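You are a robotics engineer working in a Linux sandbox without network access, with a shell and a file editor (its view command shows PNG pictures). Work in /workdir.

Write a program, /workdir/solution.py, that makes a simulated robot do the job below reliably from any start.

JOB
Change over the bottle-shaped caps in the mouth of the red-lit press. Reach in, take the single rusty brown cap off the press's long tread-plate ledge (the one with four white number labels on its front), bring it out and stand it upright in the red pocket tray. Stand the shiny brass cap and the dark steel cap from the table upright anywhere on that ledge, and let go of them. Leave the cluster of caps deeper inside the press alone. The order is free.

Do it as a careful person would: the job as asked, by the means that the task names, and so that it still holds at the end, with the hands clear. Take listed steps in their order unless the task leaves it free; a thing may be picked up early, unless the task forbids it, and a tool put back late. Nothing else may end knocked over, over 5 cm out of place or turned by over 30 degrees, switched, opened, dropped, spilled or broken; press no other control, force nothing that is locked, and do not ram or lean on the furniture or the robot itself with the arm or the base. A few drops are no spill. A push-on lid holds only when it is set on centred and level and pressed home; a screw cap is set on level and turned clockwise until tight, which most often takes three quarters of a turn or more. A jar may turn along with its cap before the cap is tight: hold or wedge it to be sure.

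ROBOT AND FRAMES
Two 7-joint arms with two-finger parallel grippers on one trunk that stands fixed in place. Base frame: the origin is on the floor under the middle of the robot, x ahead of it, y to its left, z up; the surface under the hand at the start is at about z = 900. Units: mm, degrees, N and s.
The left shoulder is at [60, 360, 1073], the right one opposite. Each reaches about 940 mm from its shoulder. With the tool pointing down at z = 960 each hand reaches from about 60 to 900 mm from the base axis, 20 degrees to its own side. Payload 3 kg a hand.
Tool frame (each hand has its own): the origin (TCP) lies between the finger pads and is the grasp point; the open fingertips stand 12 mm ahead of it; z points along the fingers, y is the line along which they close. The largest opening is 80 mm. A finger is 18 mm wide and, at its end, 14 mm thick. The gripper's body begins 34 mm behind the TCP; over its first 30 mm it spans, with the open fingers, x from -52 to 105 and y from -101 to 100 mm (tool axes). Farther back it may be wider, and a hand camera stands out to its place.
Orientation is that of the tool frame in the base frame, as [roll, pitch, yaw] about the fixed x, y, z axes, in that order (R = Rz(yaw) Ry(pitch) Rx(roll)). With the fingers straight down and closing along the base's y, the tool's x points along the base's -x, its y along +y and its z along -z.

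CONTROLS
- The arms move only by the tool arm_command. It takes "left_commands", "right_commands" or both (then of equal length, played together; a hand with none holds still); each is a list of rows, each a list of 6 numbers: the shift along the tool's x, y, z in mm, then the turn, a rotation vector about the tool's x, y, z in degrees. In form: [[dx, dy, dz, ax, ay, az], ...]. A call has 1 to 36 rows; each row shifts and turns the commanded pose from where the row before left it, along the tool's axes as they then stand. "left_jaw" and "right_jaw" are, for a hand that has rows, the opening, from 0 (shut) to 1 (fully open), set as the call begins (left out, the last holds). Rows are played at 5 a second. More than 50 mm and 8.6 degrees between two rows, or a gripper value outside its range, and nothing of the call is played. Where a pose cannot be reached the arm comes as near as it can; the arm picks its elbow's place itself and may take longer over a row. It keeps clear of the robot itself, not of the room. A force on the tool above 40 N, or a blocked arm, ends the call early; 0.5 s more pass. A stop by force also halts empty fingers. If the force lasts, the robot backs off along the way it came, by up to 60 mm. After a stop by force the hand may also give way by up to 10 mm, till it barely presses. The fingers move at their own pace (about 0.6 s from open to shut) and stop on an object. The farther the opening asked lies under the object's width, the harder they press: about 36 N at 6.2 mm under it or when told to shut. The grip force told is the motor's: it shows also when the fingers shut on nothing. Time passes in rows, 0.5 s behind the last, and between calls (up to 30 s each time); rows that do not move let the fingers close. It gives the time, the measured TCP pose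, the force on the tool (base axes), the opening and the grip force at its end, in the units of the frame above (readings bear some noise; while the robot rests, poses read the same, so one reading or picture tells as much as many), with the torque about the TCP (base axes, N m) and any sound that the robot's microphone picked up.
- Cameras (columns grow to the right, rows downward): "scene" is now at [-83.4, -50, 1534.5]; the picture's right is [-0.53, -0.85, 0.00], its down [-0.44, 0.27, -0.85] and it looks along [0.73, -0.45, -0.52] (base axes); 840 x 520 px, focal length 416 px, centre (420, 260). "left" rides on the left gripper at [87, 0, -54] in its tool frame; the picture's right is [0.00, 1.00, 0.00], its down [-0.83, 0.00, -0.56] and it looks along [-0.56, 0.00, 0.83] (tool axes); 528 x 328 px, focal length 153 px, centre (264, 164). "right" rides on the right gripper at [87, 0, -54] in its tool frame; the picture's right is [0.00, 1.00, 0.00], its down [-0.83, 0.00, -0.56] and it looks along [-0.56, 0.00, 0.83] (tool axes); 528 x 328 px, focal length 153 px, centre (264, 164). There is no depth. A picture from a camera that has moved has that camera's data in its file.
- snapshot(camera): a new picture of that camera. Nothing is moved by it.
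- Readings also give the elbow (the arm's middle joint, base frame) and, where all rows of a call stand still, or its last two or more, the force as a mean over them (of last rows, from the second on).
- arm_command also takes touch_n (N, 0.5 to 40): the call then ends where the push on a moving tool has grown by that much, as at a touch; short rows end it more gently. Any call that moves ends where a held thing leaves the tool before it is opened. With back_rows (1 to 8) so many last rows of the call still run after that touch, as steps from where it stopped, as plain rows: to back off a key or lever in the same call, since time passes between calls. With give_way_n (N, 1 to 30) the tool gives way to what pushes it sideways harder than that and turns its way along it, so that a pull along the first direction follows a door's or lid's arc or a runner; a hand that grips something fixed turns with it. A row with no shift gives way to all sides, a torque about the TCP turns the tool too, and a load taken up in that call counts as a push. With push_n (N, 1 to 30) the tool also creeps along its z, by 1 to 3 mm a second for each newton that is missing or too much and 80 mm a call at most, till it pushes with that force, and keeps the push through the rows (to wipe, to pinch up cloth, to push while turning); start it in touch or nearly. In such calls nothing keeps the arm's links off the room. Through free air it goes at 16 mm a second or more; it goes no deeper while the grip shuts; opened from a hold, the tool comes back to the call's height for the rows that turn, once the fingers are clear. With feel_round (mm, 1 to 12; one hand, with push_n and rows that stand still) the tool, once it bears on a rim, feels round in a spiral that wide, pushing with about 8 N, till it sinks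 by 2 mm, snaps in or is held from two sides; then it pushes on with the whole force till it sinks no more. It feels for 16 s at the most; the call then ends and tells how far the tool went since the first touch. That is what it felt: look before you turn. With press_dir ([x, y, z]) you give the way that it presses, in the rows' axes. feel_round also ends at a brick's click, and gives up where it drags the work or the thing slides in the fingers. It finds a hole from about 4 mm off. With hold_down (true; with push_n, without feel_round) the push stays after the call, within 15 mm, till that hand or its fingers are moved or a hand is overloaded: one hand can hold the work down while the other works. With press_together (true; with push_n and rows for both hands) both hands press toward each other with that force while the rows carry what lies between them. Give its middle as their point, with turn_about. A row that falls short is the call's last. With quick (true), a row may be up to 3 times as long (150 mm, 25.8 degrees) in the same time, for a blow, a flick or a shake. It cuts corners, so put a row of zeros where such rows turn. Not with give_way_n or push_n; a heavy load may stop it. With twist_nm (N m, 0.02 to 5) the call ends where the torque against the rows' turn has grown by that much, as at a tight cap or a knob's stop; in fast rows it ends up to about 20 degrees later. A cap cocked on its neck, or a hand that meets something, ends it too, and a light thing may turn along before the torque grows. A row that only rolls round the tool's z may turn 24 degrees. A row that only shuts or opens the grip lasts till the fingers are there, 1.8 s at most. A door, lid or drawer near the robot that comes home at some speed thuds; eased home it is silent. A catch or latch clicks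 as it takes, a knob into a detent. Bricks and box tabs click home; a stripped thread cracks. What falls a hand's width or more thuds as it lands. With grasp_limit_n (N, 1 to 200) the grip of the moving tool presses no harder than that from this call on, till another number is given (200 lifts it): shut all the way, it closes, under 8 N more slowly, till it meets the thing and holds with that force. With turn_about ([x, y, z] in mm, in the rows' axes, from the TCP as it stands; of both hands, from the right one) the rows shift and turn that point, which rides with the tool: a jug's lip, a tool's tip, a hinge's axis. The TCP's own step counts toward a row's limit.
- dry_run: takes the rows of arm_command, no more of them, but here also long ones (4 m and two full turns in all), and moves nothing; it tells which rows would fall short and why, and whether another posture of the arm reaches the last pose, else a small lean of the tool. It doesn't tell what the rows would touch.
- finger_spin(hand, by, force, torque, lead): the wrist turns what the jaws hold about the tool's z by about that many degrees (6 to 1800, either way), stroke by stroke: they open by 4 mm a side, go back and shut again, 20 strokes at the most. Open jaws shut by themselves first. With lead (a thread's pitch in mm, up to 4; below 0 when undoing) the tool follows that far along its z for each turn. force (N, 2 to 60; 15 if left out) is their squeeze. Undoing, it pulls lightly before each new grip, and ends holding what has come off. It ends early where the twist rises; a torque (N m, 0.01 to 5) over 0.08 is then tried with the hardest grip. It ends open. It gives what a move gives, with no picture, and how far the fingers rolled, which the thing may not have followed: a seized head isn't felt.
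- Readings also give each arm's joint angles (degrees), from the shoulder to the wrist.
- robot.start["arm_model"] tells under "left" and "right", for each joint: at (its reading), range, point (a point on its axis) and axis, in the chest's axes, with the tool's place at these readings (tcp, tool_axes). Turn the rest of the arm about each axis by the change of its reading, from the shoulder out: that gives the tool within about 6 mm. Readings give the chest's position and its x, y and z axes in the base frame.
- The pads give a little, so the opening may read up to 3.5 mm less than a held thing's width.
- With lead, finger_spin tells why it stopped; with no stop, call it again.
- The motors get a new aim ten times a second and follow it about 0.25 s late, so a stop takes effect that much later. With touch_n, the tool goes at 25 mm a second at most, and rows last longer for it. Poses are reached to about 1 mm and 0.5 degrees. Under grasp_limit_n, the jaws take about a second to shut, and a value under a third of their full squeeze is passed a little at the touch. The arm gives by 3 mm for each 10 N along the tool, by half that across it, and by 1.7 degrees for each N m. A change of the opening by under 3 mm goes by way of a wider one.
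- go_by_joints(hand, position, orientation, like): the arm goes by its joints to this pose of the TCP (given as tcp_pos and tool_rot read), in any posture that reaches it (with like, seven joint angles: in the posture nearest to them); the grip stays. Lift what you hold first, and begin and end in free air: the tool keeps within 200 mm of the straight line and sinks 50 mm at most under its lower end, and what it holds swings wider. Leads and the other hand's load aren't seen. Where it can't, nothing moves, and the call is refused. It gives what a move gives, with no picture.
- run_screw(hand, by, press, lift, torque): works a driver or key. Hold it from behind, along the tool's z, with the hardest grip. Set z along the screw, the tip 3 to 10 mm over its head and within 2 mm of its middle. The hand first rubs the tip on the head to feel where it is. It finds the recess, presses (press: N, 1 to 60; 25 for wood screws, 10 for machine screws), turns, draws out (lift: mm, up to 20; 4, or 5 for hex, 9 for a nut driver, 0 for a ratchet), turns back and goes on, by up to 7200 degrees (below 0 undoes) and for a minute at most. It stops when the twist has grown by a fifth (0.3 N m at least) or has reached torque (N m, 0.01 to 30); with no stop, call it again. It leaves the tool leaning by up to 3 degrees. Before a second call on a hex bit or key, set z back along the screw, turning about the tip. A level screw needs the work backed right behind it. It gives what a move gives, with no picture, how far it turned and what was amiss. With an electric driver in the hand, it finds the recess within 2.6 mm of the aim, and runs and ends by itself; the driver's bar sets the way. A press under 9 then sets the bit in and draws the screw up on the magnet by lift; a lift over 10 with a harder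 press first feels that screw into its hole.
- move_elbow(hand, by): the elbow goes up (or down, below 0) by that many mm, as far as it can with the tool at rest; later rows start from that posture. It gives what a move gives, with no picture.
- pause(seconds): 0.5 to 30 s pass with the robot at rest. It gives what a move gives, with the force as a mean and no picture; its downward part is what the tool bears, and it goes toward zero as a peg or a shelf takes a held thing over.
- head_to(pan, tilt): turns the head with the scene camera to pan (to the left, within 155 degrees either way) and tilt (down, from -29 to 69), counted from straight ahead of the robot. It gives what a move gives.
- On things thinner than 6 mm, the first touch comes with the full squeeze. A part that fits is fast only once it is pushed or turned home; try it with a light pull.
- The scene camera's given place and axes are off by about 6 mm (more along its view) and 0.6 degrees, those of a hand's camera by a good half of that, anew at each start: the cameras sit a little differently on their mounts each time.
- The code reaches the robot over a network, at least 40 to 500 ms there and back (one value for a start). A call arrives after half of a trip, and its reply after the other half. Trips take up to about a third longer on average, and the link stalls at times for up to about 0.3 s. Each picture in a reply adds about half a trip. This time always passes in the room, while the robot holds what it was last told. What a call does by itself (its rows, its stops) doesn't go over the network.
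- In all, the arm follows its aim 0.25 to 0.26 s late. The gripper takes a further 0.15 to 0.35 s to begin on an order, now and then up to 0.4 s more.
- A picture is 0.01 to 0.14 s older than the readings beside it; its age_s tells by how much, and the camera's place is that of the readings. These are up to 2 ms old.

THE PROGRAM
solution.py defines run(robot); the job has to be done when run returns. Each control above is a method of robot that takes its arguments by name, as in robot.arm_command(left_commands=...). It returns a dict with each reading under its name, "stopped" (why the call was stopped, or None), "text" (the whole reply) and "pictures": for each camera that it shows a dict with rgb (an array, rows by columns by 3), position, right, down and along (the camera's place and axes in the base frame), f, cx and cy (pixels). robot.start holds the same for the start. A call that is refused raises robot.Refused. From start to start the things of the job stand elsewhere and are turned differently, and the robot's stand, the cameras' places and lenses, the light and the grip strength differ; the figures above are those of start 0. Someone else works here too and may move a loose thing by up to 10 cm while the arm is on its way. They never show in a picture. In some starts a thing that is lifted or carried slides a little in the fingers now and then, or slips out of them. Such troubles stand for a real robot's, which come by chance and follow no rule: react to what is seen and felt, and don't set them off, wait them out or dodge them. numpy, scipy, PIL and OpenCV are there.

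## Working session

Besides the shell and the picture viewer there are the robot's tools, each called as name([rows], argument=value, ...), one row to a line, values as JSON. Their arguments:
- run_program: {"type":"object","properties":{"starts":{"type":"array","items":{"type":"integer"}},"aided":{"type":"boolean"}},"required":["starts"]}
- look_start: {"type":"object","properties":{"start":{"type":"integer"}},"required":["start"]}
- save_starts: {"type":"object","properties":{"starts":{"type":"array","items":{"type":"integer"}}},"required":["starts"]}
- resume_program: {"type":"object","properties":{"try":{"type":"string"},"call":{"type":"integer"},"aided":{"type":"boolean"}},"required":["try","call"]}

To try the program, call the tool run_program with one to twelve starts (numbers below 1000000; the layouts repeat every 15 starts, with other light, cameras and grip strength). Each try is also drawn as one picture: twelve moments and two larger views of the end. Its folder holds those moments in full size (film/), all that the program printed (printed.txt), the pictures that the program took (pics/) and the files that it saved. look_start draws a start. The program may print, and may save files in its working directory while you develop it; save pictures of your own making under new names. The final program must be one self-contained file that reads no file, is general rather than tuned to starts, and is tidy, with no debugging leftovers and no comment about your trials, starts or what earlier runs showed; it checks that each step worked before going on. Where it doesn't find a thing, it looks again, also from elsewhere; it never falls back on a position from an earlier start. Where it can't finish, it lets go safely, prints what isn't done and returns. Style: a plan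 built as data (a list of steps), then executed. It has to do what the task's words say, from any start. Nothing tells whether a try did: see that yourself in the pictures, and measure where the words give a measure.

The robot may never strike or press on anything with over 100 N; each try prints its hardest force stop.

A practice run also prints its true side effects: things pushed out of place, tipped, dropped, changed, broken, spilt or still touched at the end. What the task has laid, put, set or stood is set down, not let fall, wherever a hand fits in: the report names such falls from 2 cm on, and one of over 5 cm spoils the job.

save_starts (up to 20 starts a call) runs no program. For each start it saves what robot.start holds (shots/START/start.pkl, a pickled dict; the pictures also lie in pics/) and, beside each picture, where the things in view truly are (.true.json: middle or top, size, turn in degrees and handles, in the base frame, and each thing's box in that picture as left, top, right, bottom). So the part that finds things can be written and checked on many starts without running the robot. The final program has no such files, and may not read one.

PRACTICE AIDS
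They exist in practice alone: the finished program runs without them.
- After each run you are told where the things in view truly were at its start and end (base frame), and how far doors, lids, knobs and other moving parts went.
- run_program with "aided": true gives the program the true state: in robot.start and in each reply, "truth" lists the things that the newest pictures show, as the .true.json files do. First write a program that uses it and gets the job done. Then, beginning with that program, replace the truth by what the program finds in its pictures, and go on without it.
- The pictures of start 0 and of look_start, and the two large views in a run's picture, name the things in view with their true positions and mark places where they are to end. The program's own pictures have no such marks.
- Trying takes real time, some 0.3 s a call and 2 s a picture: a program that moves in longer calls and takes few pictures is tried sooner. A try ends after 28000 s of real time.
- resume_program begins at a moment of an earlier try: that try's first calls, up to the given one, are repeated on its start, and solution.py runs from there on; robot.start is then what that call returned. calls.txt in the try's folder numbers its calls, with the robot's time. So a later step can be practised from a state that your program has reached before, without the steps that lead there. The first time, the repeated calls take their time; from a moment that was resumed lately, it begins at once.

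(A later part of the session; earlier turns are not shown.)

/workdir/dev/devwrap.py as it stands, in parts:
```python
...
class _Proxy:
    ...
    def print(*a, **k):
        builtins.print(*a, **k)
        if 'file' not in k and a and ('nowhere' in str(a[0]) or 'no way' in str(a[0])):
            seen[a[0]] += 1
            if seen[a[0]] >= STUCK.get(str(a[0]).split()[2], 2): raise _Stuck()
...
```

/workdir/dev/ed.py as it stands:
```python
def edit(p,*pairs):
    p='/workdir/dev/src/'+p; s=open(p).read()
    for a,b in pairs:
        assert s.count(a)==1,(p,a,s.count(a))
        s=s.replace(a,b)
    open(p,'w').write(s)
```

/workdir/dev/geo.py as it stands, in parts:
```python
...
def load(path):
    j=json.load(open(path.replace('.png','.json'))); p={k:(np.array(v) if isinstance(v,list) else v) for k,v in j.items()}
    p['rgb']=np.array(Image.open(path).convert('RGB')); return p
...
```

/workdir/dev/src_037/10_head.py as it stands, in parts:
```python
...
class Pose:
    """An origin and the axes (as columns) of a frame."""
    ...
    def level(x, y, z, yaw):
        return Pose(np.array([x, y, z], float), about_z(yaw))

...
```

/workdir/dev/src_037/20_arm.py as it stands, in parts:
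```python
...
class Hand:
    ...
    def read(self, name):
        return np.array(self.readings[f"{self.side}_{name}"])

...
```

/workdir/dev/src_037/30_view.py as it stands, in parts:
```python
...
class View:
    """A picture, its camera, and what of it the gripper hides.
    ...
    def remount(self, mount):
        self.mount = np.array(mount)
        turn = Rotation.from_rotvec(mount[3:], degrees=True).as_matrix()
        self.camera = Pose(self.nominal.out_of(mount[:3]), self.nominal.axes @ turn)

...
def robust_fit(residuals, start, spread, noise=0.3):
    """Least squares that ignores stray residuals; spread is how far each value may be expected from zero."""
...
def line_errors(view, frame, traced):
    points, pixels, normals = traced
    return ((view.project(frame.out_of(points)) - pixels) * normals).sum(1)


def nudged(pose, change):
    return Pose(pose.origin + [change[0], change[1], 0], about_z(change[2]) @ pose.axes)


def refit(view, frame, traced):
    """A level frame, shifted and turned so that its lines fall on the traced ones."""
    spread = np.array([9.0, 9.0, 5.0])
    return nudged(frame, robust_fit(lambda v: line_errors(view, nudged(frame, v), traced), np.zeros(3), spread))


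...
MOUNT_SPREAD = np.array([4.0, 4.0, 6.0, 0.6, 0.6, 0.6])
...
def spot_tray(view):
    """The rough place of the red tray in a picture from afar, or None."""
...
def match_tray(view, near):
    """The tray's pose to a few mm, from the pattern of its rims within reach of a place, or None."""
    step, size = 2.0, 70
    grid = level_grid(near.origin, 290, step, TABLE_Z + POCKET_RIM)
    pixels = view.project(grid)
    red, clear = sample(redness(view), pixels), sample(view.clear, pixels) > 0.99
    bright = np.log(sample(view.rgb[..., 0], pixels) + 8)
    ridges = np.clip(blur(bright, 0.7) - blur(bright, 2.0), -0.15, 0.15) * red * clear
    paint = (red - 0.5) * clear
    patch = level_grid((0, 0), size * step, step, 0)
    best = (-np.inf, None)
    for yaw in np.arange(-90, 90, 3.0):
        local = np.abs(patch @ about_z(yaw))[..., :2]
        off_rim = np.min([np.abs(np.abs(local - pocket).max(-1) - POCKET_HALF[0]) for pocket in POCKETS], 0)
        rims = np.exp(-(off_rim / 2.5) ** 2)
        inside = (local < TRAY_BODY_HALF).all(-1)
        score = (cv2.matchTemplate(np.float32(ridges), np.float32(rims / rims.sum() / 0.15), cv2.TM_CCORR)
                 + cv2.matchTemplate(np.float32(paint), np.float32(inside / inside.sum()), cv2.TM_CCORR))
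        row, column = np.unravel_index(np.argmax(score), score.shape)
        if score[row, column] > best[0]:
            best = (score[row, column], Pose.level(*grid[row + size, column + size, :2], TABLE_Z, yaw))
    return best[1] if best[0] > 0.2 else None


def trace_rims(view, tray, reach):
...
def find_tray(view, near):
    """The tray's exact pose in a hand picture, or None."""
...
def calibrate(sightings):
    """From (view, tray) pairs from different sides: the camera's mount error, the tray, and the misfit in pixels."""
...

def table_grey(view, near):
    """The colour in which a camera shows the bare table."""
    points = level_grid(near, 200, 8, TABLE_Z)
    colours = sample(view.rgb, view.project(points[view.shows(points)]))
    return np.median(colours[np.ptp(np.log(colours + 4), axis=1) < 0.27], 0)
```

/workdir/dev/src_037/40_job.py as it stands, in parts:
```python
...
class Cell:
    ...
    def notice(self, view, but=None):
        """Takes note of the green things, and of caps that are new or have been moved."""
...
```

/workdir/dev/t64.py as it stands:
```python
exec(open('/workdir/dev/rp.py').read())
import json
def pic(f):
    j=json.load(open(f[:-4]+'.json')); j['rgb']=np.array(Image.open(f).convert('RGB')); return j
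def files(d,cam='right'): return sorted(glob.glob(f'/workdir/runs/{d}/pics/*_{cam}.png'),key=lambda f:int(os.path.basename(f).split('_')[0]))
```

View /tmp/a.png

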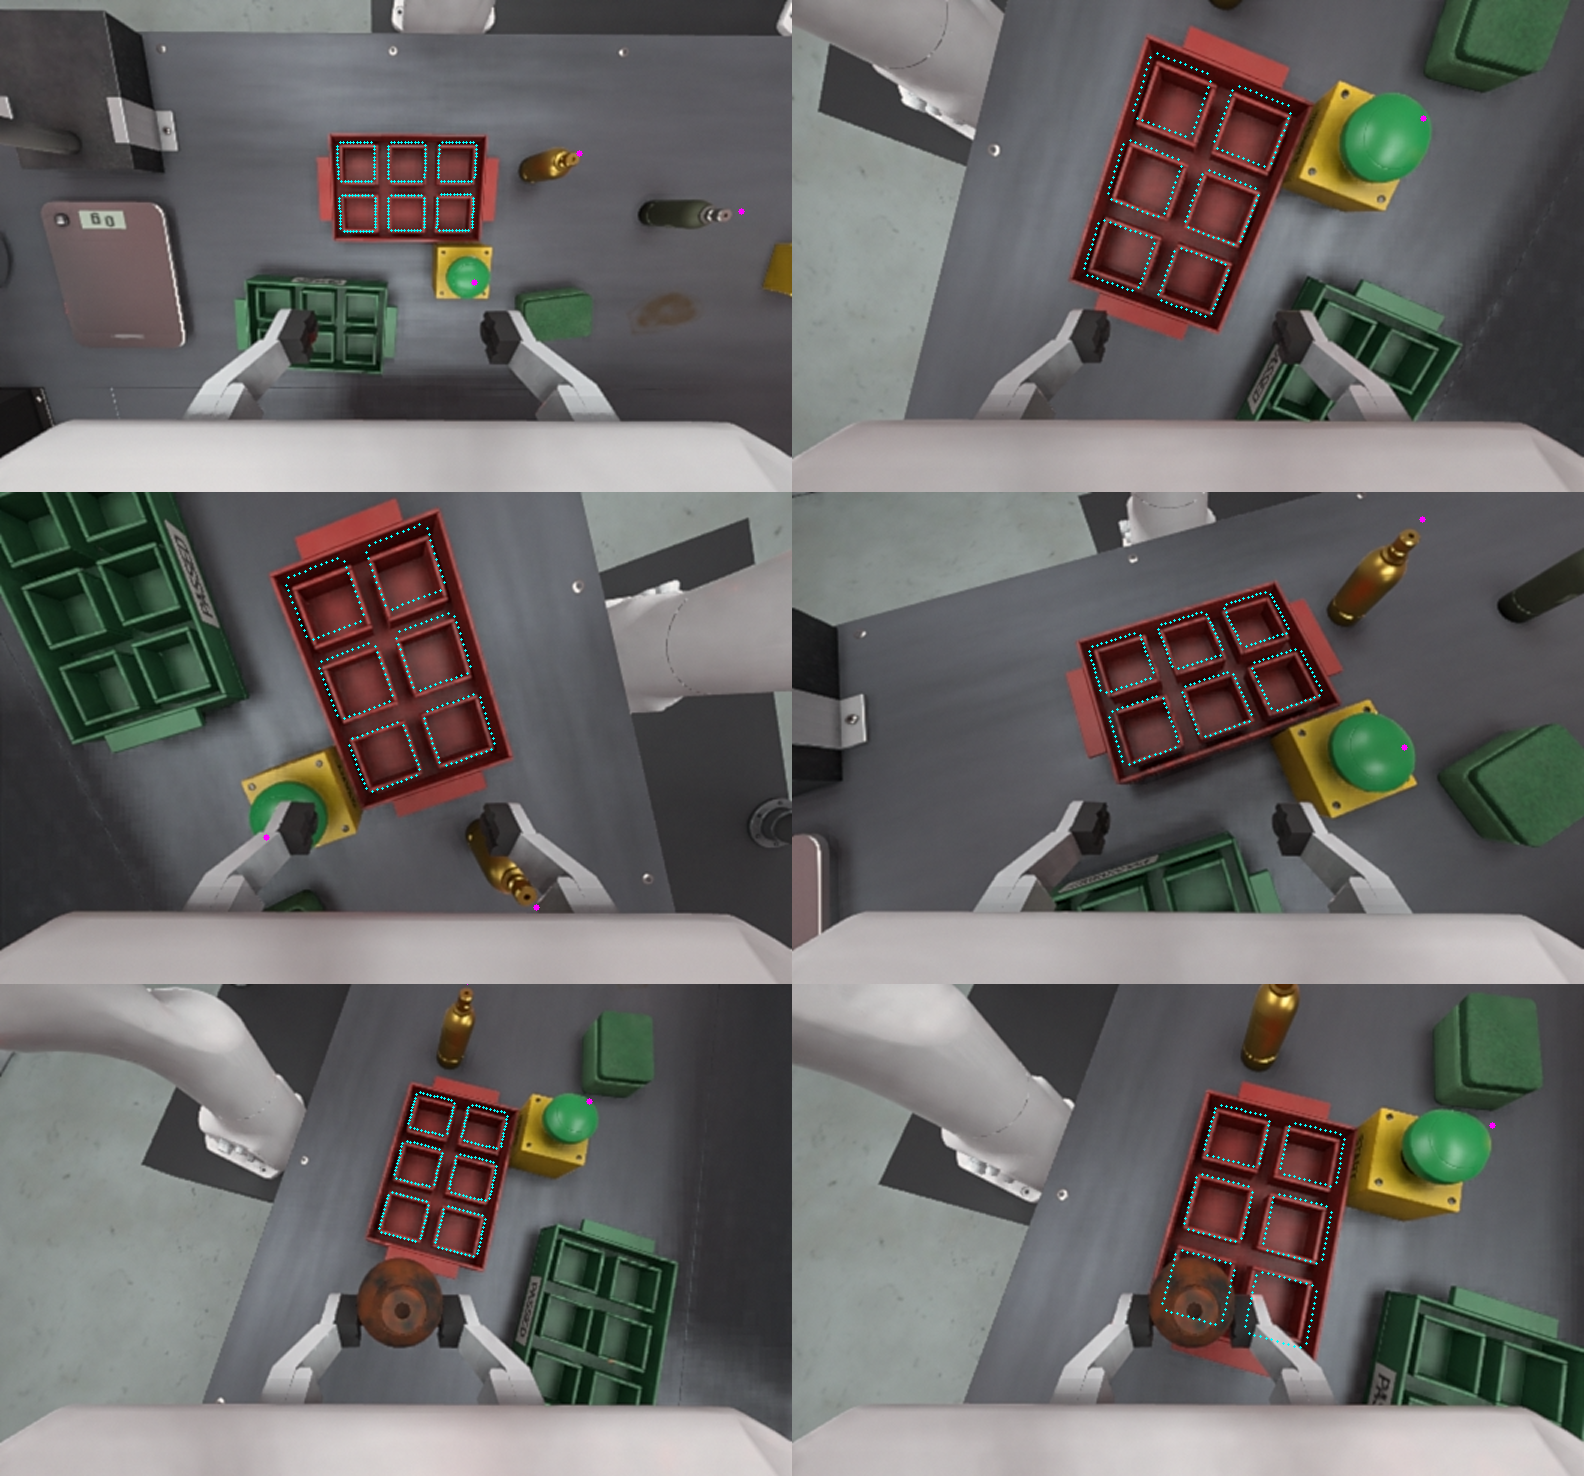

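```bash
cd /workdir/dev; ls ../runs | awk -F_ '{print $1}' | uniq -c | tr '\n' ' '; nproc; cat rp.py | head -20; cat > t82.py <<'E'
exec(open('/workdir/dev/t64.py').read())
np.set_printoptions(precision=2,suppress=True,linewidth=160)
from multiprocessing import Pool
def one(d):
    lay=int(d[9:])%15; F=files(d,'left' if lay==6 else 'right')
    sc=sorted(glob.glob(f'/workdir/runs/{d}/pics/*_scene.png'))
    try:
        tray=next(t for t in (spot_tray(View(pic(s))) for s in sc) if t); near=tray
        S=[]
        for f in F[1:5]:
            v=View(pic(f),80.); tray=find_tray(v,tray); S.append((v,tray))
        mount,tray,mis=calibrate(S)
        return d,F[1:5],near.origin,mount,tray.origin,tray.yaw,mis
    except Exception as e: return None
if __name__=='__main__':
    ds=[os.path.basename(p) for p in sorted(glob.glob('/workdir/runs/0[23]*_start4*')) if not os.path.basename(p).startswith('036')]
    R=[r for r in Pool(4).map(one,ds) if r]
    pickle.dump(R,open('/tmp/cal.pkl','wb'))
    for r in R: print(r[0],r[3],r[4][:2],round(r[5],1),round(r[6],2))
    M=np.array([r[3] for r in R if abs(r[3][5])<3]); print(M.mean(0),M.std(0),np.abs(M).max(0))
E
time OMP_NUM_THREADS=1 python t82.py
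```

```text
      1 002       1 003       1 004       2 005      12 006       2 007       6 008       6 009       6 010      12 011       3 012      12 013      12 014       1 018      12 019      12 020      12 021      12 022      12 023       1 024       1 025      12 026      12 027       3 028       1 029       4 030       3 031       3 032       1 033       2 034      12 035       1 036      12 037 2
exec(open('/workdir/dev/off.py').read())
class Stop(BaseException): pass
class Fake:
    class Refused(Exception): pass
    def __init__(s,start,calls,upto): s.start,s.calls,s.upto,s.n=start,calls,upto,0
    def __getattr__(s,name):
        def call(**kw):
            if s.n>=s.upto or s.n>=len(s.calls): raise Stop()
            c=s.calls[s.n]; s.n+=1
            if c[0]!=name: print('DIVERGED at',s.n,name,c[0]); raise Stop()
            if c[2]=='refused': raise s.Refused()
            return c[2]
        return call
def loadcalls(d): return pickle.load(open('/workdir/runs/'+d+'/calls.pkl','rb'))
def replay(d,upto,own=False):
    """replays first upto calls; returns job, frames at the stop"""
    start,calls=loadcalls(d)
    r=Fake(start,calls,upto)
    fn=run
    if own:
026_start400 [-2.59 -0.56 -4.74  0.14  0.42  0.09] [ 278.34 -329.54] -0.0 0.17
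026_start401 [-1.1  -1.67 -7.65 -0.32  0.12 -0.12] [ 282.77 -279.36] 0.3 0.11
026_start402 [ 0.64  1.35  2.46 -0.16 -0.08 -0.2 ] [ 376.3  -430.09] 0.3 0.15
026_start403 [-0.6  -0.07  3.03  0.27  0.33  0.01] [ 325.68 -280.48] 0.2 0.1
026_start404 [-0.48 -1.5  -3.83 -0.21  0.13 -0.38] [ 368.22 -380.83] 0.2 0.16
026_start405 [ 0.14 -2.78  1.29 -0.02  0.19  0.18] [ 415.72 -480.57] 0.3 0.13
026_start406 [-1.54 -2.05  0.59 -0.19 -0.28 -0.6 ] [ 316.14 -380.01] 0.3 0.1
026_start407 [ 3.83  0.01  2.91  0.26 -0.3   0.04] [ 253.04 -329.98] -0.1 0.08
026_start408 [ 0.51  2.2   4.38  0.28 -0.07  0.1 ] [ 345.3  -430.69] -0.2 0.11
026_start409 [-0.76 -1.35  0.78 -0.45 -0.08 -0.23] [ 286.13 -429.85] 0.2 0.09
026_start410 [ 1.56 -1.39  2.93 -0.37  0.4  -0.85] [ 362.18 -430.18] 0.4 0.14
026_start411 [-0.82 -2.01 -1.25 -0.22  0.39 -0.05] [315.57 319.84] 0.4 0.13
027_start412 [ 1.85 -0.28 -1.48 -0.14 -0.11 -0.16] [ 288.25 -480.56] -0.1 0.15
027_start413 [ 1.66 -0.66  2.89 -0.45  0.14 -0.12] [ 295.37 -379.3 ] -0.0 0.13
027_start414 [-0.82 -4.06  1.85  0.1  -0.09 -0.23] [ 337.12 -423.56] -25.0 0.11
027_start415 [-0.73  4.06  0.1   0.01 -0.47 -0.2 ] [ 278.1  -329.98] 0.2 0.12
027_start416 [ 0.71 -0.74  4.6  -0.32 -0.06  0.12] [ 281.39 -280.56] 0.0 0.12
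027_start417 [1.18 1.55 5.23 0.25 0.24 0.5 ] [ 376.75 -430.84] 0.1 0.13
027_start418 [ 0.51 -0.53 -1.88 -0.02 -0.32 -0.55] [ 325.82 -280.89] 0.6 0.13
027_start419 [ 3.07 -3.23  1.58 -0.19 -0.09 -0.24] [ 368.24 -380.64] 0.6 0.12
027_start420 [-0.71  0.77  7.89 -0.42 -0.1   0.29] [ 415.33 -480.23] -0.3 0.11
027_start421 [ 0.81  1.54  2.8   0.04 -0.29 -0.07] [ 316.72 -380.7 ] 0.0 0.14
027_start422 [-1.08  1.06  0.28 -0.09 -0.17  0.06] [ 251.76 -329.21] 0.2 0.1
027_start423 [-1.45 -1.75 -0.25 -0.21 -0.42 -0.22] [ 345.95 -431.22] -0.0 0.15
028_start419 [ 2.95 -3.79  1.48 -0.35 -0.2   0.15] [ 368.27 -380.8 ] 0.2 0.12
028_start420 [-0.91  1.2   8.   -0.3  -0.01  0.26] [ 415.3  -480.16] -0.2 0.1
028_start423 [-1.28 -1.82 -0.28 -0.25 -0.45 -0.4 ] [ 346.02 -431.39] 0.2 0.2
030_start400 [-2.09 -0.6  -4.77  0.15  0.46 -0.64] [ 278.13 -329.58] 0.7 0.11
030_start401 [-0.78 -1.83 -7.72 -0.37  0.06 -0.3 ] [ 282.75 -279.4 ] 0.5 0.13
030_start403 [-0.22  0.25  3.26  0.38  0.18  0.22] [ 325.46 -280.63] -0.1 0.15
030_start404 [-0.54 -1.76 -3.85 -0.29  0.1  -0.19] [ 368.14 -380.78] -0.0 0.13
031_start400 [-2.42 -0.67 -4.84  0.12  0.41  0.1 ] [ 278.34 -329.44] -0.0 0.14
031_start401 [-0.99 -1.47 -7.64 -0.28  0.06  0.22] [ 282.7  -279.19] -0.0 0.15
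031_start403 [-0.34  0.33  3.29  0.39  0.23  0.03] [ 325.61 -280.65] 0.1 0.2
032_start400 [-1.97 -0.77 -4.72  0.14  0.45 -0.5 ] [ 278.12 -329.48] 0.6 0.15
032_start401 [-1.27 -1.92 -7.77 -0.4   0.08  0.2 ] [ 282.8  -279.36] 0.0 0.13
032_start406 [-1.55 -2.17  0.55 -0.22 -0.3  -0.56] [ 316.17 -380.02] 0.2 0.11
034_start407 [ 4.4  -0.3   2.75  0.18 -0.35 -0.26] [ 252.92 -330.  ] 0.2 0.11
034_start408 [ 0.85  2.17  4.37  0.27 -0.04 -0.05] [ 345.35 -430.52] -0.0 0.09
035_start424 [ 0.55  1.43 -0.98 -0.07 -0.17  0.04] [ 285.96 -429.19] -0.2 0.14
035_start425 [-1.87  0.52  3.31 -0.05  0.43 -0.49] [ 363.25 -429.19] 0.2 0.13
035_start426 [ 2.03  2.43  2.33  0.18 -0.32 -0.5 ] [316.03 320.1 ] 0.4 0.11
035_start427 [-0.21  0.49  4.09 -0.15  0.23 -0.46] [ 288.85 -480.82] 0.4 0.14
035_start428 [ 0.57 -3.67  2.52 -0.11  0.15 -0.85] [ 295.82 -379.46] 0.8 0.12
035_start429 [-1.89 -1.99 -4.13 -0.42 -0.12 -0.56] [ 338.21 -423.1 ] -24.6 0.08
035_start430 [-1.52 -1.83  3.26 -0.15  0.    0.05] [ 278.23 -330.16] -0.1 0.15
035_start431 [-0.87 -4.09 -2.71 -0.12  0.28 -0.23] [ 281.26 -280.25] 0.4 0.11
035_start432 [-3.12 -1.36 -5.18 -0.09 -0.01 -0.12] [ 377.28 -429.26] 0.5 0.12
035_start433 [ 0.06  0.37  2.48  0.05  0.23 -0.22] [ 324.11 -279.87] 0.0 0.13
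035_start434 [ 3.67  1.72  1.55  0.45 -0.23 -0.09] [ 368.38 -379.62] 0.0 0.1
035_start435 [-2.86 -1.71  3.98  0.1   0.18 -0.43] [ 415.67 -479.89] 0.4 0.16
037_start436 [ 0.91 -2.82 -6.09 -0.21  0.18 -0.32] [ 318.11 -379.86] 0.4 0.1
037_start437 [ 0.98  0.49  1.05  0.29 -0.18 -0.05] [ 252.23 -330.62] -0.1 0.11
037_start438 [ 0.17 -3.27  6.09 -0.35 -0.01 -0.01] [ 345.45 -430.77] 0.2 0.1
037_start439 [-5.9  -1.68  0.86 -0.21  0.25  0.21] [ 287.97 -430.17] -0.2 0.11
037_start440 [ 1.24 -0.01  5.38 -0.22 -0.07 -0.66] [ 362.3  -430.73] 0.2 0.13
037_start441 [ 1.74 -1.77 -1.   -0.4  -0.16 -0.53] [315.6  319.66] 0.2 0.1
037_start442 [-3.73 -0.49  3.53 -0.19  0.25 -0.5 ] [ 289.23 -481.32] 0.4 0.1
037_start443 [ 2.74 -0.35  6.79 -0.07 -0.02  0.11] [ 296.1  -379.09] -0.1 0.12
037_start444 [-1.11 -0.95  1.   -0.09 -0.2  -0.36] [ 336.92 -424.89] -25.0 0.1
037_start445 [-1.78 -3.03 -0.25  0.01 -0.18 -0.47] [ 279.14 -330.93] 0.0 0.12
037_start446 [ 0.18  2.02  1.45 -0.22  0.1   0.82] [ 281.17 -280.4 ] -0.8 0.13
037_start447 [  8.56  10.93  -8.52   0.48   1.38 -15.12] [ 383.57 -432.47] 14.7 0.28
[-0.2  -0.72  0.58 -0.09  0.01 -0.16] [1.86 1.75 3.89 0.23 0.24 0.32] [5.9  4.09 8.   0.45 0.47 0.85]
real	1m5.203s
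user	1m59.826s
sys	0m1.382s
```

```bash
cd /workdir/dev; cat ed.py; cat off.py | head -20; grep -n "find_tray\|match_tray\|calibrate(" src/*.py; cat src/32_ledge.py
```

```text
def edit(p,*pairs):
    p='/workdir/dev/src/'+p; s=open(p).read()
    for a,b in pairs:
        assert s.count(a)==1,(p,a,s.count(a))
        s=s.replace(a,b)
    open(p,'w').write(s)
import sys,pickle,glob,numpy as np,time,os
sys.path.insert(0,'/workdir/dev')
from mont import mont
from PIL import Image
for f in sorted(glob.glob('/workdir/dev/src/*.py')): exec(compile(open(f).read(),f,'exec'))
np.set_printoptions(suppress=True,linewidth=200,precision=2)
NAMES={'rusty':'rusty cap','brass':'brass master cap','steel':'stock steel cap'}
def loadrun(d): return pickle.load(open(d+'/log.pkl','rb'))
def side(e): return list(e['pictures'])[0]
def mkview(e,mount=np.zeros(6),grey=np.full(3,110.)):
    c=side(e); return View(e['pictures'][c],None if c=='scene' else e['readings'][c+'_grip_width'],mount if c!='scene' else np.zeros(6),grey)
def toolpose(e):
    c=side(e); return Pose(np.array(e['readings'][c+'_tcp_pos']),Rotation.from_euler('xyz',e['readings'][c+'_tool_rot'],degrees=True).as_matrix())
def truetray(truth,near=None):
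    T=[Pose.level(*t['centre'][:2],900,(t['yaw']+180)%180-90) for t in truth if t['name']=='pocket tray']
    if not T: return None
    return T[0] if near is None else min(T,key=lambda t:np.linalg.norm(t.origin-near.origin))
def trueledge(truth):
    return [Pose.level(*t['top'],t['yaw']+90) for t in truth if t['name']=='tread plate ledge'][0]
PROFILE=np.array([(0,18.2),(12,18.2),(25,18.2),(38,18.2),(50,18.2),(54,17),(58,14.5),(61,11),(63,9),(64,7),(78,7)],float)
src/30_view.py:182:def match_tray(view, near):
src/30_view.py:218:def find_tray(view, near):
src/30_view.py:220:    tray = match_tray(view, near)
src/30_view.py:230:def calibrate(sightings):
src/40_job.py:171:        tray = find_tray(view, self.cell.tray)
src/40_job.py:200:            tray = find_tray(view, self.cell.tray)
src/40_job.py:207:            mount, tray, misfit = calibrate(sightings)
# ------------------------------------------------------------------- ledge

LABELS = np.array([(-75.0, y, -17.5) for y in (447.0, 152.0, -127.0, -414.0)])
LABEL_HALF = np.array([0.0, 63.5, 27.5])


def whiteness(view):
    """Brightness, with the writing on the labels wiped out."""
    return np.log(cv2.morphologyEx(blur(view.rgb.min(-1), 0.6), cv2.MORPH_CLOSE, np.ones((5, 5))) + 8)


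def match_ledge(view, x_range, y_range, least_labels):
    """The ledge's rough pose from the row of white labels on its front, or None.

    A label is brighter than what is beside it and has writing on it; one that is missing counts against a pose.
    """
    white = whiteness(view)
    ink = blur(white - np.log(view.rgb.min(-1) + 8), 1.5)
    inside = [(0, y, z) for y in (-50, 0, 50) for z in (-15, 15)]
    beside = [(0, y, z) for y in (-77, 77) for z in (-15, 15)]
    writing = [(0, y, 0) for y in range(-36, 37, 12)]
    probes = LABELS[:, None] + np.array(inside + beside + writing)
    x, y = np.meshgrid(np.arange(*x_range, 10.0), np.arange(*y_range, 10.0))
    origins = np.column_stack([x.ravel(), y.ravel(), np.full(x.size, LEDGE_Z)])
    height_errors = (0,) if view.mount.any() else (-14, -7, 0, 7, 14)
    best = (0, None)
    for yaw, rise in product(np.arange(-15, 16, 3.0), height_errors):
        pixels = view.project(origins[:, None, None] + probes @ about_z(yaw).T + rise * UP)
        inner, outer, written = np.split(pixels, np.cumsum([len(inside), len(beside)]), axis=2)
        contrast = np.clip(sample(white, inner).min(-1) - sample(white, outer).mean(-1), 0, 0.6)
        likeness = contrast * ramp(sample(ink, written).mean(-1), 0.03, 0.08) - 0.3
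        likeness *= sample(view.clear, outer).min(-1) > 0.99
        score = likeness.sum(1) * ((likeness > 0).sum(1) >= least_labels)
        if score.max() > best[0]:
            best = (score.max(), Pose.level(*origins[np.argmax(score)], yaw))
    return best[1]


def find_ledge(view, near):
    """The ledge's exact pose in a hand picture, or None."""
    x, y, _ = near.origin
    ledge = match_ledge(view, (x - 100, x + 100), (y - 100, y + 100), 2)
    if ledge is None:
        return None
    white = whiteness(view)

    def edge(pixels, normals):
        return np.abs(sample(white, pixels + normals) - sample(white, pixels - normals))

    flat, directions = rectangle((0, 0), LABEL_HALF[1:], 0, 10, 8)
    points = (LABELS[:, None] + np.roll(flat, 1, 1)).reshape(-1, 3)
    directions = np.tile(np.roll(directions, 1, 1), (len(LABELS), 1))
    for reach in (5, 3):
        pixels, normals, found = trace_lines(view, edge, ledge.out_of(points), directions @ ledge.axes.T, reach)
        traced = points[found], pixels[found], normals[found]
        ledge = refit(view, ledge, traced)
    return ledge if np.sum(np.abs(line_errors(view, ledge, traced)) < 1.5) > 30 else None
```

```bash
cd /workdir/dev; cat > e90.py <<'E'
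exec(open('/workdir/dev/ed.py').read())
s=open('/workdir/dev/src/30_view.py').read()
a=s.index('def find_tray(view, near):'); b=s.index('def table_grey(')
s=s[:a]+'''def fit_tray(view, tray):
    """From a tray's rough pose: its exact one, its traced rims, and how many of their points bear it out."""
    for reach in (4, 2.5):
        traced = trace_rims(view, tray, reach)
        tray = refit(view, tray, traced)
    return tray, traced, np.sum(np.abs(line_errors(view, tray, traced)) < 0.7)


def find_tray(view, near):
    """The tray's exact pose in a picture of the calibrated camera, or None."""
    rough = match_tray(view, near)
    if rough is None:
        return None
    tray, _, support = fit_tray(view, rough)
    return tray if support > 60 else None


def sight_tray(view, near):
    """The tray and its traced rims in a picture of the uncalibrated camera, or None.

    Unless the camera's place along its view is about right, the rims of neighbouring pockets get mixed up.
    """
    fits = []
    for depth in MOUNT_SPREAD[2] * np.arange(-3, 4):
        view.remount([0, 0, depth, 0, 0, 0])
        rough = match_tray(view, near)
        if rough is not None:
            fits.append(fit_tray(view, rough))
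    tray, traced, support = max(fits, key=itemgetter(2), default=(None, None, 0))
    return (tray, traced) if support > 60 else None


def calibrate(sightings, tray):
    """The camera's mount error and the tray, from (view, traced rims) from different sides; None if they disagree."""
    def errors(trial):
        for view, _ in sightings:
            view.remount(trial[:6])
        return np.concatenate([line_errors(view, nudged(tray, trial[6:]), traced) for view, traced in sightings])

    values = np.zeros(9)
    for noise in (3.0, 0.3, 0.3):
        values = robust_fit(errors, values, np.r_[MOUNT_SPREAD, 20, 20, 5], noise)
        errors(values)
        sightings = [(view, trace_rims(view, nudged(tray, values[6:]), 2.5)) for view, _ in sightings]
    mount, tray = values[:6], nudged(tray, values[6:])
    agree = all(np.sum(np.abs(line_errors(view, tray, traced)) < 0.4) > 100 for view, traced in sightings)
    return (mount, tray) if agree and (np.abs(mount) < 4 * MOUNT_SPREAD).all() else None


'''+s[b:]
open('/workdir/dev/src/30_view.py','w').write(s)
edit('30_view.py',("    for yaw in np.arange(-90, 90, 3.0):\n","    for yaw in near.yaw + np.arange(-90, 90, 3.0):\n"))
edit('40_job.py',('''            tray = find_tray(view, self.cell.tray)
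            if tray is None:
                continue
            self.cell.tray = tray
            sightings = sightings[1 - len(self.TRAY_VIEWS):] + [(view, tray)]
            if len(sightings) < len(self.TRAY_VIEWS):
                continue
            mount, tray, misfit = calibrate(sightings)
            if misfit < 0.3:
                widest = max((view for view, _ in sightings), key=lambda view: view.camera.origin[2])
                widest.grey = table_grey(widest, tray.origin)
                self.hand.lens = {"mount": mount, "grey": widest.grey}
                self.cell.tray = tray
                self.cell.notice(widest)
                return
''','''            sighting = sight_tray(view, self.cell.tray)
            if sighting is None:
                continue
            self.cell.tray, traced = sighting
            sightings = sightings[1 - len(self.TRAY_VIEWS):] + [(view, traced)]
            calibration = len(sightings) == len(self.TRAY_VIEWS) and calibrate(sightings, self.cell.tray)
            if calibration:
                mount, self.cell.tray = calibration
                widest = max((view for view, _ in sightings), key=lambda view: view.camera.origin[2])
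                widest.grey = table_grey(widest, self.cell.tray.origin)
                self.hand.lens = {"mount": mount, "grey": widest.grey}
                self.cell.notice(widest)
                return
'''))
E
python e90.py
cat > t83.py <<'E'
exec(open('/workdir/dev/t64.py').read())
from multiprocessing import Pool
R=pickle.load(open('/tmp/cal.pkl','rb'))
def one(a):
    r,seed=a; d,F,near,m0,t0,y0,_=r
    rng=np.random.default_rng(seed); want=None
    if d=='037_start447' and seed: return None
    tray=Pose.level(*near,0); S=[]; t=time.time()
    if seed: want=rng.normal(size=6)*np.array([2,2,4,.25,.25,.3])*2.0
    for f in F:
        p=pic(f); v=View(p,80.)
        if seed:
            v.remount(m0); cam=v.camera; Rw=Rotation.from_rotvec(want[3:],degrees=True).as_matrix()
            ax=cam.axes@Rw.T; org=cam.origin-ax@want[:3]
            clear=v.clear
            p=dict(p,position=org,right=ax[:,0],down=ax[:,1],along=ax[:,2]); v=View(p,80.); v.clear=clear
        s=sight_tray(v,tray)
        if s is None: return d,seed,'NO SIGHT',want
        tray,tr=s; S.append((v,tr))
    c=calibrate(S,tray)
    if not c: return d,seed,'REJECT',want
    m,tr=c; ref=m0 if want is None else want
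    sup=[int(np.sum(np.abs(line_errors(v,tr,trace_rims(v,tr,2.5)))<0.4)) for v,_ in S]
    return d,seed,(m-ref),ref,(tr.origin-t0)[:2],round(tr.yaw-y0,1),sup,round(time.time()-t,1)
if __name__=='__main__':
    k=int(sys.argv[1]); RR=R[int(sys.argv[2])::int(sys.argv[3])]
    for o in Pool(2).imap(one,[(r,k and k+i) for i,r in enumerate(RR)]):
        if o: print(*o,flush=True)
E
time OMP_NUM_THREADS=1 python t83.py 0 2 3
```

```text
026_start402 0 [ 0.  0.  0.  0. -0.  0.] [ 0.64  1.35  2.46 -0.16 -0.08 -0.2 ] [-0.  0.] -0.0 [231, 231, 234, 237] 12.7
026_start405 0 [-0.  0.  0.  0.  0. -0.] [ 0.14 -2.78  1.29 -0.02  0.19  0.18] [-0.  0.] 0.0 [221, 235, 237, 237] 12.1
026_start408 0 [-0.  0.  0.  0. -0.  0.] [ 0.51  2.2   4.38  0.28 -0.07  0.1 ] [-0.  0.] -0.0 [237, 234, 239, 240] 12.5
026_start411 0 [ 0.  0. -0.  0. -0.  0.] [-0.82 -2.01 -1.25 -0.22  0.39 -0.05] [-0. -0.] -0.0 [220, 235, 237, 240] 12.8
027_start414 0 [-0.  0.  0.  0. -0.  0.] [-0.82 -4.06  1.85  0.1  -0.09 -0.23] [-0.  0.] -0.0 [236, 239, 240, 238] 12.9
027_start417 0 [-0. -0. -0. -0.  0. -0.] [1.18 1.55 5.23 0.25 0.24 0.5 ] [0. 0.] 0.0 [228, 238, 235, 239] 12.7
027_start420 0 [ 0.  0. -0. -0. -0.  0.] [-0.71  0.77  7.89 -0.42 -0.1   0.29] [-0.  0.] -0.0 [240, 232, 237, 237] 13.0
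027_start423 0 [ 0.  0. -0.  0. -0.  0.] [-1.45 -1.75 -0.25 -0.21 -0.42 -0.22] [0. 0.] -0.0 [221, 225, 240, 227] 12.9
028_start423 0 [ 0. -0. -0. -0. -0.  0.] [-1.28 -1.82 -0.28 -0.25 -0.45 -0.4 ] [-0.  0.] -0.0 [209, 226, 240, 230] 12.8
030_start403 0 [ 0. -0.  0. -0.  0. -0.] [-0.22  0.25  3.26  0.38  0.18  0.22] [-0. -0.] 0.0 [235, 240, 240, 238] 12.7
031_start401 0 [ 0. -0. -0. -0.  0. -0.] [-0.99 -1.47 -7.64 -0.28  0.06  0.22] [-0. -0.] 0.0 [227, 240, 240, 240] 12.4
032_start401 0 [ 0. -0. -0. -0. -0. -0.] [-1.27 -1.92 -7.77 -0.4   0.08  0.2 ] [-0. -0.] 0.0 [228, 240, 240, 238] 12.4
034_start408 0 [ 0. -0. -0. -0. -0. -0.] [ 0.85  2.17  4.37  0.27 -0.04 -0.05] [-0. -0.] 0.0 [229, 239, 237, 239] 11.6
035_start426 0 [-0. -0. -0. -0. -0.  0.] [ 2.03  2.43  2.33  0.18 -0.32 -0.5 ] [-0. -0.] -0.0 [236, 237, 239, 240] 11.9
035_start429 0 [ 0. -0. -0. -0. -0.  0.] [-1.89 -1.99 -4.13 -0.42 -0.12 -0.56] [ 0. -0.] -0.0 [233, 240, 240, 238] 11.8
035_start432 0 [ 0. -0. -0. -0. -0. -0.] [-3.12 -1.36 -5.18 -0.09 -0.01 -0.12] [0. 0.] -0.0 [233, 235, 240, 240] 12.1
035_start435 0 [-0. -0.  0.  0. -0.  0.] [-2.86 -1.71  3.98  0.1   0.18 -0.43] [-0. -0.] -0.0 [221, 227, 240, 239] 11.8
037_start438 0 [ 0.  0. -0. -0.  0. -0.] [ 0.17 -3.27  6.09 -0.35 -0.01 -0.01] [0. 0.] 0.0 [240, 233, 240, 240] 12.3
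037_start441 0 [-0.  0.  0.  0. -0.  0.] [ 1.74 -1.77 -1.   -0.4  -0.16 -0.53] [-0.  0.] -0.0 [232, 236, 240, 240] 12.6
037_start444 0 [ 0. -0.  0. -0. -0.  0.] [-1.11 -0.95  1.   -0.09 -0.2  -0.36] [ 0. -0.] -0.0 [231, 238, 240, 240] 13.0
037_start447 0 [-11.28 -11.66  -2.75  -0.57  -1.14  14.86] [  8.56  10.93  -8.52   0.48   1.38 -15.12] [-6.54  2.94] -14.9 [239, 236, 240, 236] 13.5
real	2m17.470s
user	4m18.424s
sys	0m1.631s
```

```bash
cd /workdir/dev; python - <<'E'
exec(open('/workdir/dev/ed.py').read())
edit('30_view.py',("< 0.4) > 100 for view","< 0.4) > 150 for view"))
E
time OMP_NUM_THREADS=1 python t83.py 100 0 1 | cut -c1-170
```

```text
026_start400 100 [ 0.02 -0.01 -0.   -0.    0.01 -0.1 ] [-4.63  1.16  6.25  0.27 -0.48  0.64] [ 0. -0.] 0.1 [232, 235, 239, 238] 13.7
026_start401 101 [-0.   -0.   -0.   -0.    0.01 -0.04] [-3.16 -8.14  4.83  0.37 -0.15  0.22] [ 0. -0.] 0.0 [228, 240, 240, 240] 14.2
026_start402 102 [ 0.01 -0.03 -0.01 -0.01  0.01 -0.06] [ 2.5   8.66  7.64 -0.54 -0.3   0.52] [-0.  0.] 0.1 [231, 231, 234, 237] 14.1
026_start403 103 [-0.04  0.01  0.    0.   -0.01  0.11] [ 4.41 -5.12  5.19 -0.6   0.54 -0.93] [0. 0.] -0.1 [236, 240, 239, 238] 13.5
026_start404 104 [-0.01 -0.01 -0.   -0.    0.01 -0.03] [ 2.25  2.24 -4.98 -0.    0.    0.03] [-0. -0.] 0.0 [236, 233, 233, 238] 14.1
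026_start405 105 [ 0.   -0.01 -0.   -0.    0.01 -0.05] [-0.25  5.   15.9  -0.03 -0.12  0.64] [-0. -0.] 0.1 [221, 235, 237, 236] 14.6
026_start406 106 [ 0.   -0.   -0.    0.   -0.01  0.04] [ 3.53  1.3   3.94 -0.08  0.48 -0.91] [-0.  0.] -0.0 [230, 236, 240, 240] 12.7
026_start407 107 [-0.   -0.01 -0.   -0.    0.   -0.01] [ 1.52 -7.55 -0.35  0.89 -0.75  0.36] [-0.  0.] 0.0 [240, 239, 239, 240] 13.3
026_start408 108 [ 0.    0.    0.    0.    0.01 -0.03] [11.7   0.21 16.11 -0.59  0.34  0.65] [-0.  0.] 0.0 [237, 234, 239, 240] 12.3
026_start409 109 [ 0.   -0.01 -0.   -0.    0.01 -0.03] [ 3.33  4.47  0.01 -0.63  0.38  0.23] [0. 0.] 0.0 [235, 237, 240, 240] 12.6
026_start410 110 [-0.02 -0.04 -0.02 -0.01  0.02 -0.05] [ 1.01  0.54  9.91 -0.02 -0.66 -0.01] [-0.  0.] 0.1 [239, 232, 229, 237] 12.0
026_start411 111 [ 0.05  0.01  0.    0.    0.02 -0.17] [-1.23 -3.35  1.01 -0.33  0.08  1.46] [-0. -0.] 0.2 [218, 235, 237, 240] 12.4
027_start412 112 [ 0.03 -0.01 -0.   -0.    0.03 -0.15] [-5.32  3.75 -4.61  0.11 -0.47  1.33] [-0.  0.] 0.2 [217, 237, 239, 240] 12.0
027_start413 113 [ 0.01 -0.    0.   -0.    0.02 -0.12] [ 6.38  2.11 -0.47 -1.12  0.49  1.47] [-0.    0.01] 0.1 [228, 226, 230, 231] 12.4
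027_start414 114 [ 0.01 -0.01 -0.   -0.    0.   -0.01] [-3.41  0.85 -7.14  0.44  0.6   0.12] [ 0. -0.] 0.0 [236, 239, 240, 238] 11.9
027_start415 115 [-0.01  0.01  0.01  0.   -0.    0.03] [ 4.11 -7.85 -5.81  0.46  0.01 -0.54] [-0. -0.] -0.0 [240, 240, 240, 237] 11.9
027_start416 116 [ 0.   -0.01 -0.   -0.    0.01 -0.04] [-2.59  0.13  7.72 -0.84 -0.05  0.79] [-0.  0.] 0.0 [239, 240, 237, 240] 11.8
027_start417 117 [-0.    0.02  0.01  0.   -0.01  0.03] [ -0.     3.63 -10.82   0.77  -0.12  -0.31] [ 0. -0.] -0.0 [228, 238, 235, 239] 11.8
027_start418 118 [ 0.02  0.   -0.    0.    0.   -0.05] [-2.13  1.93  0.93 -1.    0.18 -0.14] [-0. -0.] 0.1 [215, 238, 238, 228] 11.5
027_start419 119 [ 0.01 -0.02 -0.01 -0.01  0.01 -0.04] [-3.29  7.18 -6.66 -0.12  0.07  0.14] [-0. -0.] 0.0 [240, 238, 232, 238] 11.6
027_start420 120 [-0.02  0.    0.    0.   -0.01  0.07] [-2.52  3.72  0.27 -0.36  0.88 -0.57] [-0. -0.] -0.1 [240, 233, 237, 237] 11.5
027_start421 121 [ 0.01  0.01  0.    0.   -0.   -0.01] [-0.98 -2.31  2.08 -0.54  0.73  0.35] [-0. -0.] 0.0 [223, 233, 238, 240] 11.8
027_start422 122 [ 0. -0. -0. -0. -0. -0.] [-7.18 -1.88  0.18  0.52 -0.51 -0.06] [0. 0.] 0.0 [227, 239, 240, 240] 11.8
027_start423 123 [ 0.02 -0.   -0.   -0.    0.01 -0.05] [-3.96 -1.47 10.3   0.1   0.46  0.35] [ 0. -0.] 0.1 [224, 225, 240, 227] 12.4
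028_start419 124 [ 0.01 -0.    0.   -0.   -0.   -0.01] [-1.2  -2.31 -8.88 -0.59  0.41  0.36] [-0. -0.] 0.0 [238, 238, 235, 238] 13.2
028_start420 125 [-0.02  0.01  0.    0.   -0.01  0.04] [-10.04 -10.85  -1.58  -0.21  -0.42  -0.33] [-0. -0.] -0.0 [234, 234, 240, 240] 13.8
028_start423 126 [ 0.01 -0.   -0.   -0.    0.02 -0.1 ] [ 0.27  0.46 18.58  0.44 -0.68  0.35] [ 0.   -0.01] 0.1 [210, 226, 240, 229] 12.2
030_start400 127 [ 0.06 -0.   -0.    0.    0.03 -0.23] [-6.45 -7.33  3.67 -0.24 -0.86  0.97] [-0.   -0.01] 0.2 [231, 239, 240, 240] 11.8
030_start401 128 [ 0.01 -0.   -0.   -0.   -0.    0.  ] [ 1.37 -6.44 -6.55  0.28  0.76 -0.17] [-0. -0.] -0.0 [233, 240, 240, 240] 12.1
030_start403 129 [-0.01  0.01  0.    0.   -0.01  0.05] [ 0.16 -6.87 -2.67 -0.12  0.3  -0.23] [0. 0.] -0.1 [235, 240, 240, 237] 12.1
030_start404 130 [-0.02 -0.02 -0.   -0.    0.02 -0.09] [ 0.94  3.78 -5.97  0.11  0.03  0.85] [-0. -0.] 0.1 [231, 238, 233, 234] 12.4
031_start400 131 [ 0.02 -0.   -0.   -0.    0.   -0.05] [-0.28  4.99 -4.87 -0.21  0.99  0.57] [ 0. -0.] 0.0 [226, 239, 239, 239] 12.7
031_start401 132 [ 0.01 -0.01  0.   -0.   -0.02  0.1 ] [  1.1    0.89 -13.32  -0.08   0.56  -0.76] [-0.    0.01] -0.1 [227, 240, 240, 240] 14.1
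031_start403 133 [ 0.02  0.01  0.    0.    0.01 -0.06] [-5.6   0.39 -8.84 -0.61  0.73  0.47] [-0. -0.] 0.1 [235, 240, 240, 231] 14.4
032_start400 134 [-0.01  0.   -0.    0.    0.    0.01] [ 4.23 -0.16  3.33 -0.22 -0.28 -0.59] [0. 0.] -0.0 [232, 238, 239, 240] 13.3
032_start401 135 [ 0.01 -0.    0.    0.   -0.03  0.1 ] [ 1.32  1.46 -1.39 -0.65  1.36 -0.57] [-0.  0.] -0.1 [228, 240, 240, 239] 13.2
032_start406 136 [ 0.01 -0.   -0.   -0.    0.01 -0.03] [ 0.16 -6.34 11.24  0.79  0.42 -0.08] [ 0. -0.] 0.0 [225, 239, 240, 240] 12.8
034_start407 137 [ 0.01  0.01  0.    0.   -0.    0.01] [-3.36 -2.93 -5.01  0.   -0.29 -0.6 ] [0. 0.] -0.0 [236, 240, 240, 240] 12.7
034_start408 138 [ 0.02 -0.    0.   -0.    0.01 -0.05] [ -6.69  -2.56 -10.93  -0.54  -0.67   0.55] [-0.  0.] 0.1 [229, 239, 237, 239] 11.5
035_start424 139 [ 0.01  0.01  0.    0.    0.01 -0.04] [-3.49 -6.06 -2.13 -0.47  0.23  0.61] [0. 0.] 0.0 [220, 235, 239, 238] 10.8
035_start425 140 [-0.01 -0.03 -0.01 -0.01  0.02 -0.07] [-4.7   7.2  -9.45  1.24 -0.83  0.26] [0. 0.] 0.1 [239, 232, 233, 238] 11.3
035_start426 141 [ 0.01  0.    0.    0.    0.   -0.01] [-4.61  7.11 -0.18 -0.27 -0.28 -0.41] [0. 0.] 0.0 [236, 237, 239, 240] 11.1
035_start427 142 [ 0.03 -0.   -0.   -0.    0.   -0.05] [-1.25 -8.98 -1.72  0.44  0.09 -0.12] [0. 0.] 0.1 [221, 238, 239, 229] 11.5
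035_start428 143 [-0.   -0.05 -0.01 -0.01  0.02 -0.08] [-4.48  5.62  0.42  0.25 -0.8  -0.04] [-0. -0.] 0.1 [228, 240, 239, 240] 11.1
035_start429 144 [ 0.07 -0.01 -0.01 -0.    0.   -0.1 ] [-2.25 -2.47 -1.75  0.35  0.08  0.17] [ 0.01 -0.01] 0.1 [233, 240, 240, 238] 11.1
035_start430 145 [ 0.01  0.01  0.    0.   -0.01  0.02] [ -5.7    0.77 -16.86  -0.37  -0.04  -0.29] [-0.  0.] -0.0 [240, 239, 240, 240] 10.6
035_start431 146 [ 0.  0.  0.  0. -0.  0.] [-2.06 -0.2  -2.99 -0.61  0.34 -0.26] [-0.  0.] -0.0 [229, 240, 236, 237] 11.0
035_start432 147 [ 0.01 -0.01 -0.   -0.    0.01 -0.05] [-6.26  2.71  0.57 -0.21 -0.18  0.25] [ 0. -0.] 0.1 [234, 235, 240, 240] 10.8
035_start433 148 [ 0.   -0.   -0.   -0.   -0.01  0.03] [ 0.75 -3.24 18.69  0.28  0.07 -0.73] [ 0. -0.] -0.0 [235, 234, 237, 224] 11.3
035_start434 149 [-0.    0.01  0.    0.   -0.01  0.04] [ 6.69 -0.36 -5.84  0.5  -0.24 -0.6 ] [ 0. -0.] -0.0 [239, 237, 236, 239] 10.7
035_start435 150 [-0.02  0.    0.    0.   -0.01  0.07] [ 0.27  3.57  3.38  0.81 -0.4  -1.19] [-0.  0.] -0.1 [221, 227, 240, 239] 11.2
037_start436 151 [ 0.01 -0.02 -0.01 -0.    0.02 -0.11] [-7.94 -4.54 -9.04  0.63 -0.83  0.6 ] [-0.01 -0.01] 0.1 [227, 240, 240, 240] 11.0
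037_start437 152 [ 0.    0.    0.    0.    0.   -0.02] [-3.87 -0.19 -6.27  0.07 -0.31  0.25] [-0. -0.] 0.0 [227, 240, 239, 240] 11.7
037_start438 153 [-0.    0.    0.    0.   -0.01  0.03] [ 5.83  1.78  5.24  0.37  0.03 -0.64] [0. 0.] -0.0 [240, 233, 240, 240] 11.2
037_start439 154 [-0.02  0.02  0.01  0.01 -0.01  0.05] [ 3.6  -1.6   1.45 -0.76  0.23 -0.41] [-0.  0.] -0.1 [228, 237, 238, 238] 12.5
037_start440 155 [-0.01  0.02  0.    0.01 -0.02  0.1 ] [ 1.66 -5.56 -3.32  0.05  0.91 -1.65] [ 0. -0.] -0.1 [231, 237, 237, 239] 12.3
037_start441 156 [ 0.01  0.01  0.01  0.    0.01 -0.05] [-0.79  0.26 -8.43 -0.74 -0.04  0.06] [-0.  0.] 0.0 [232, 236, 240, 240] 12.8
037_start442 157 [-0.01 -0.01 -0.   -0.    0.01 -0.04] [ 0.77 -4.11 -2.06  0.94 -0.29 -0.1 ] [ 0. -0.] 0.0 [238, 237, 240, 236] 12.7
037_start443 158 [-0.01  0.04  0.01  0.01 -0.03  0.13] [  8.97   1.46 -11.52  -0.43   0.48  -1.94] [ 0.   -0.01] -0.1 [233, 238, 240, 240] 12.9
037_start444 159 [ 0.01 -0.   -0.   -0.    0.   -0.02] [-2.73 -4.76  6.2  -0.14  0.5   0.07] [ 0. -0.] 0.0 [231, 238, 240, 240] 12.6
037_start445 160 [ 0.01  0.01  0.01  0.   -0.01  0.05] [-5.5   1.58 -7.6   0.09 -0.07 -1.37] [-0.  0.] -0.0 [231, 240, 240, 240] 12.5
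037_start446 161 [-0.04 -0.04 -0.02 -0.01 -0.01  0.09] [ 7.7   4.98 10.84 -0.14 -0.59 -0.48] [ 0.   -0.01] -0.1 [233, 239, 235, 229] 12.5
real	6m21.700s
user	12m27.104s
sys	0m3.080s
```

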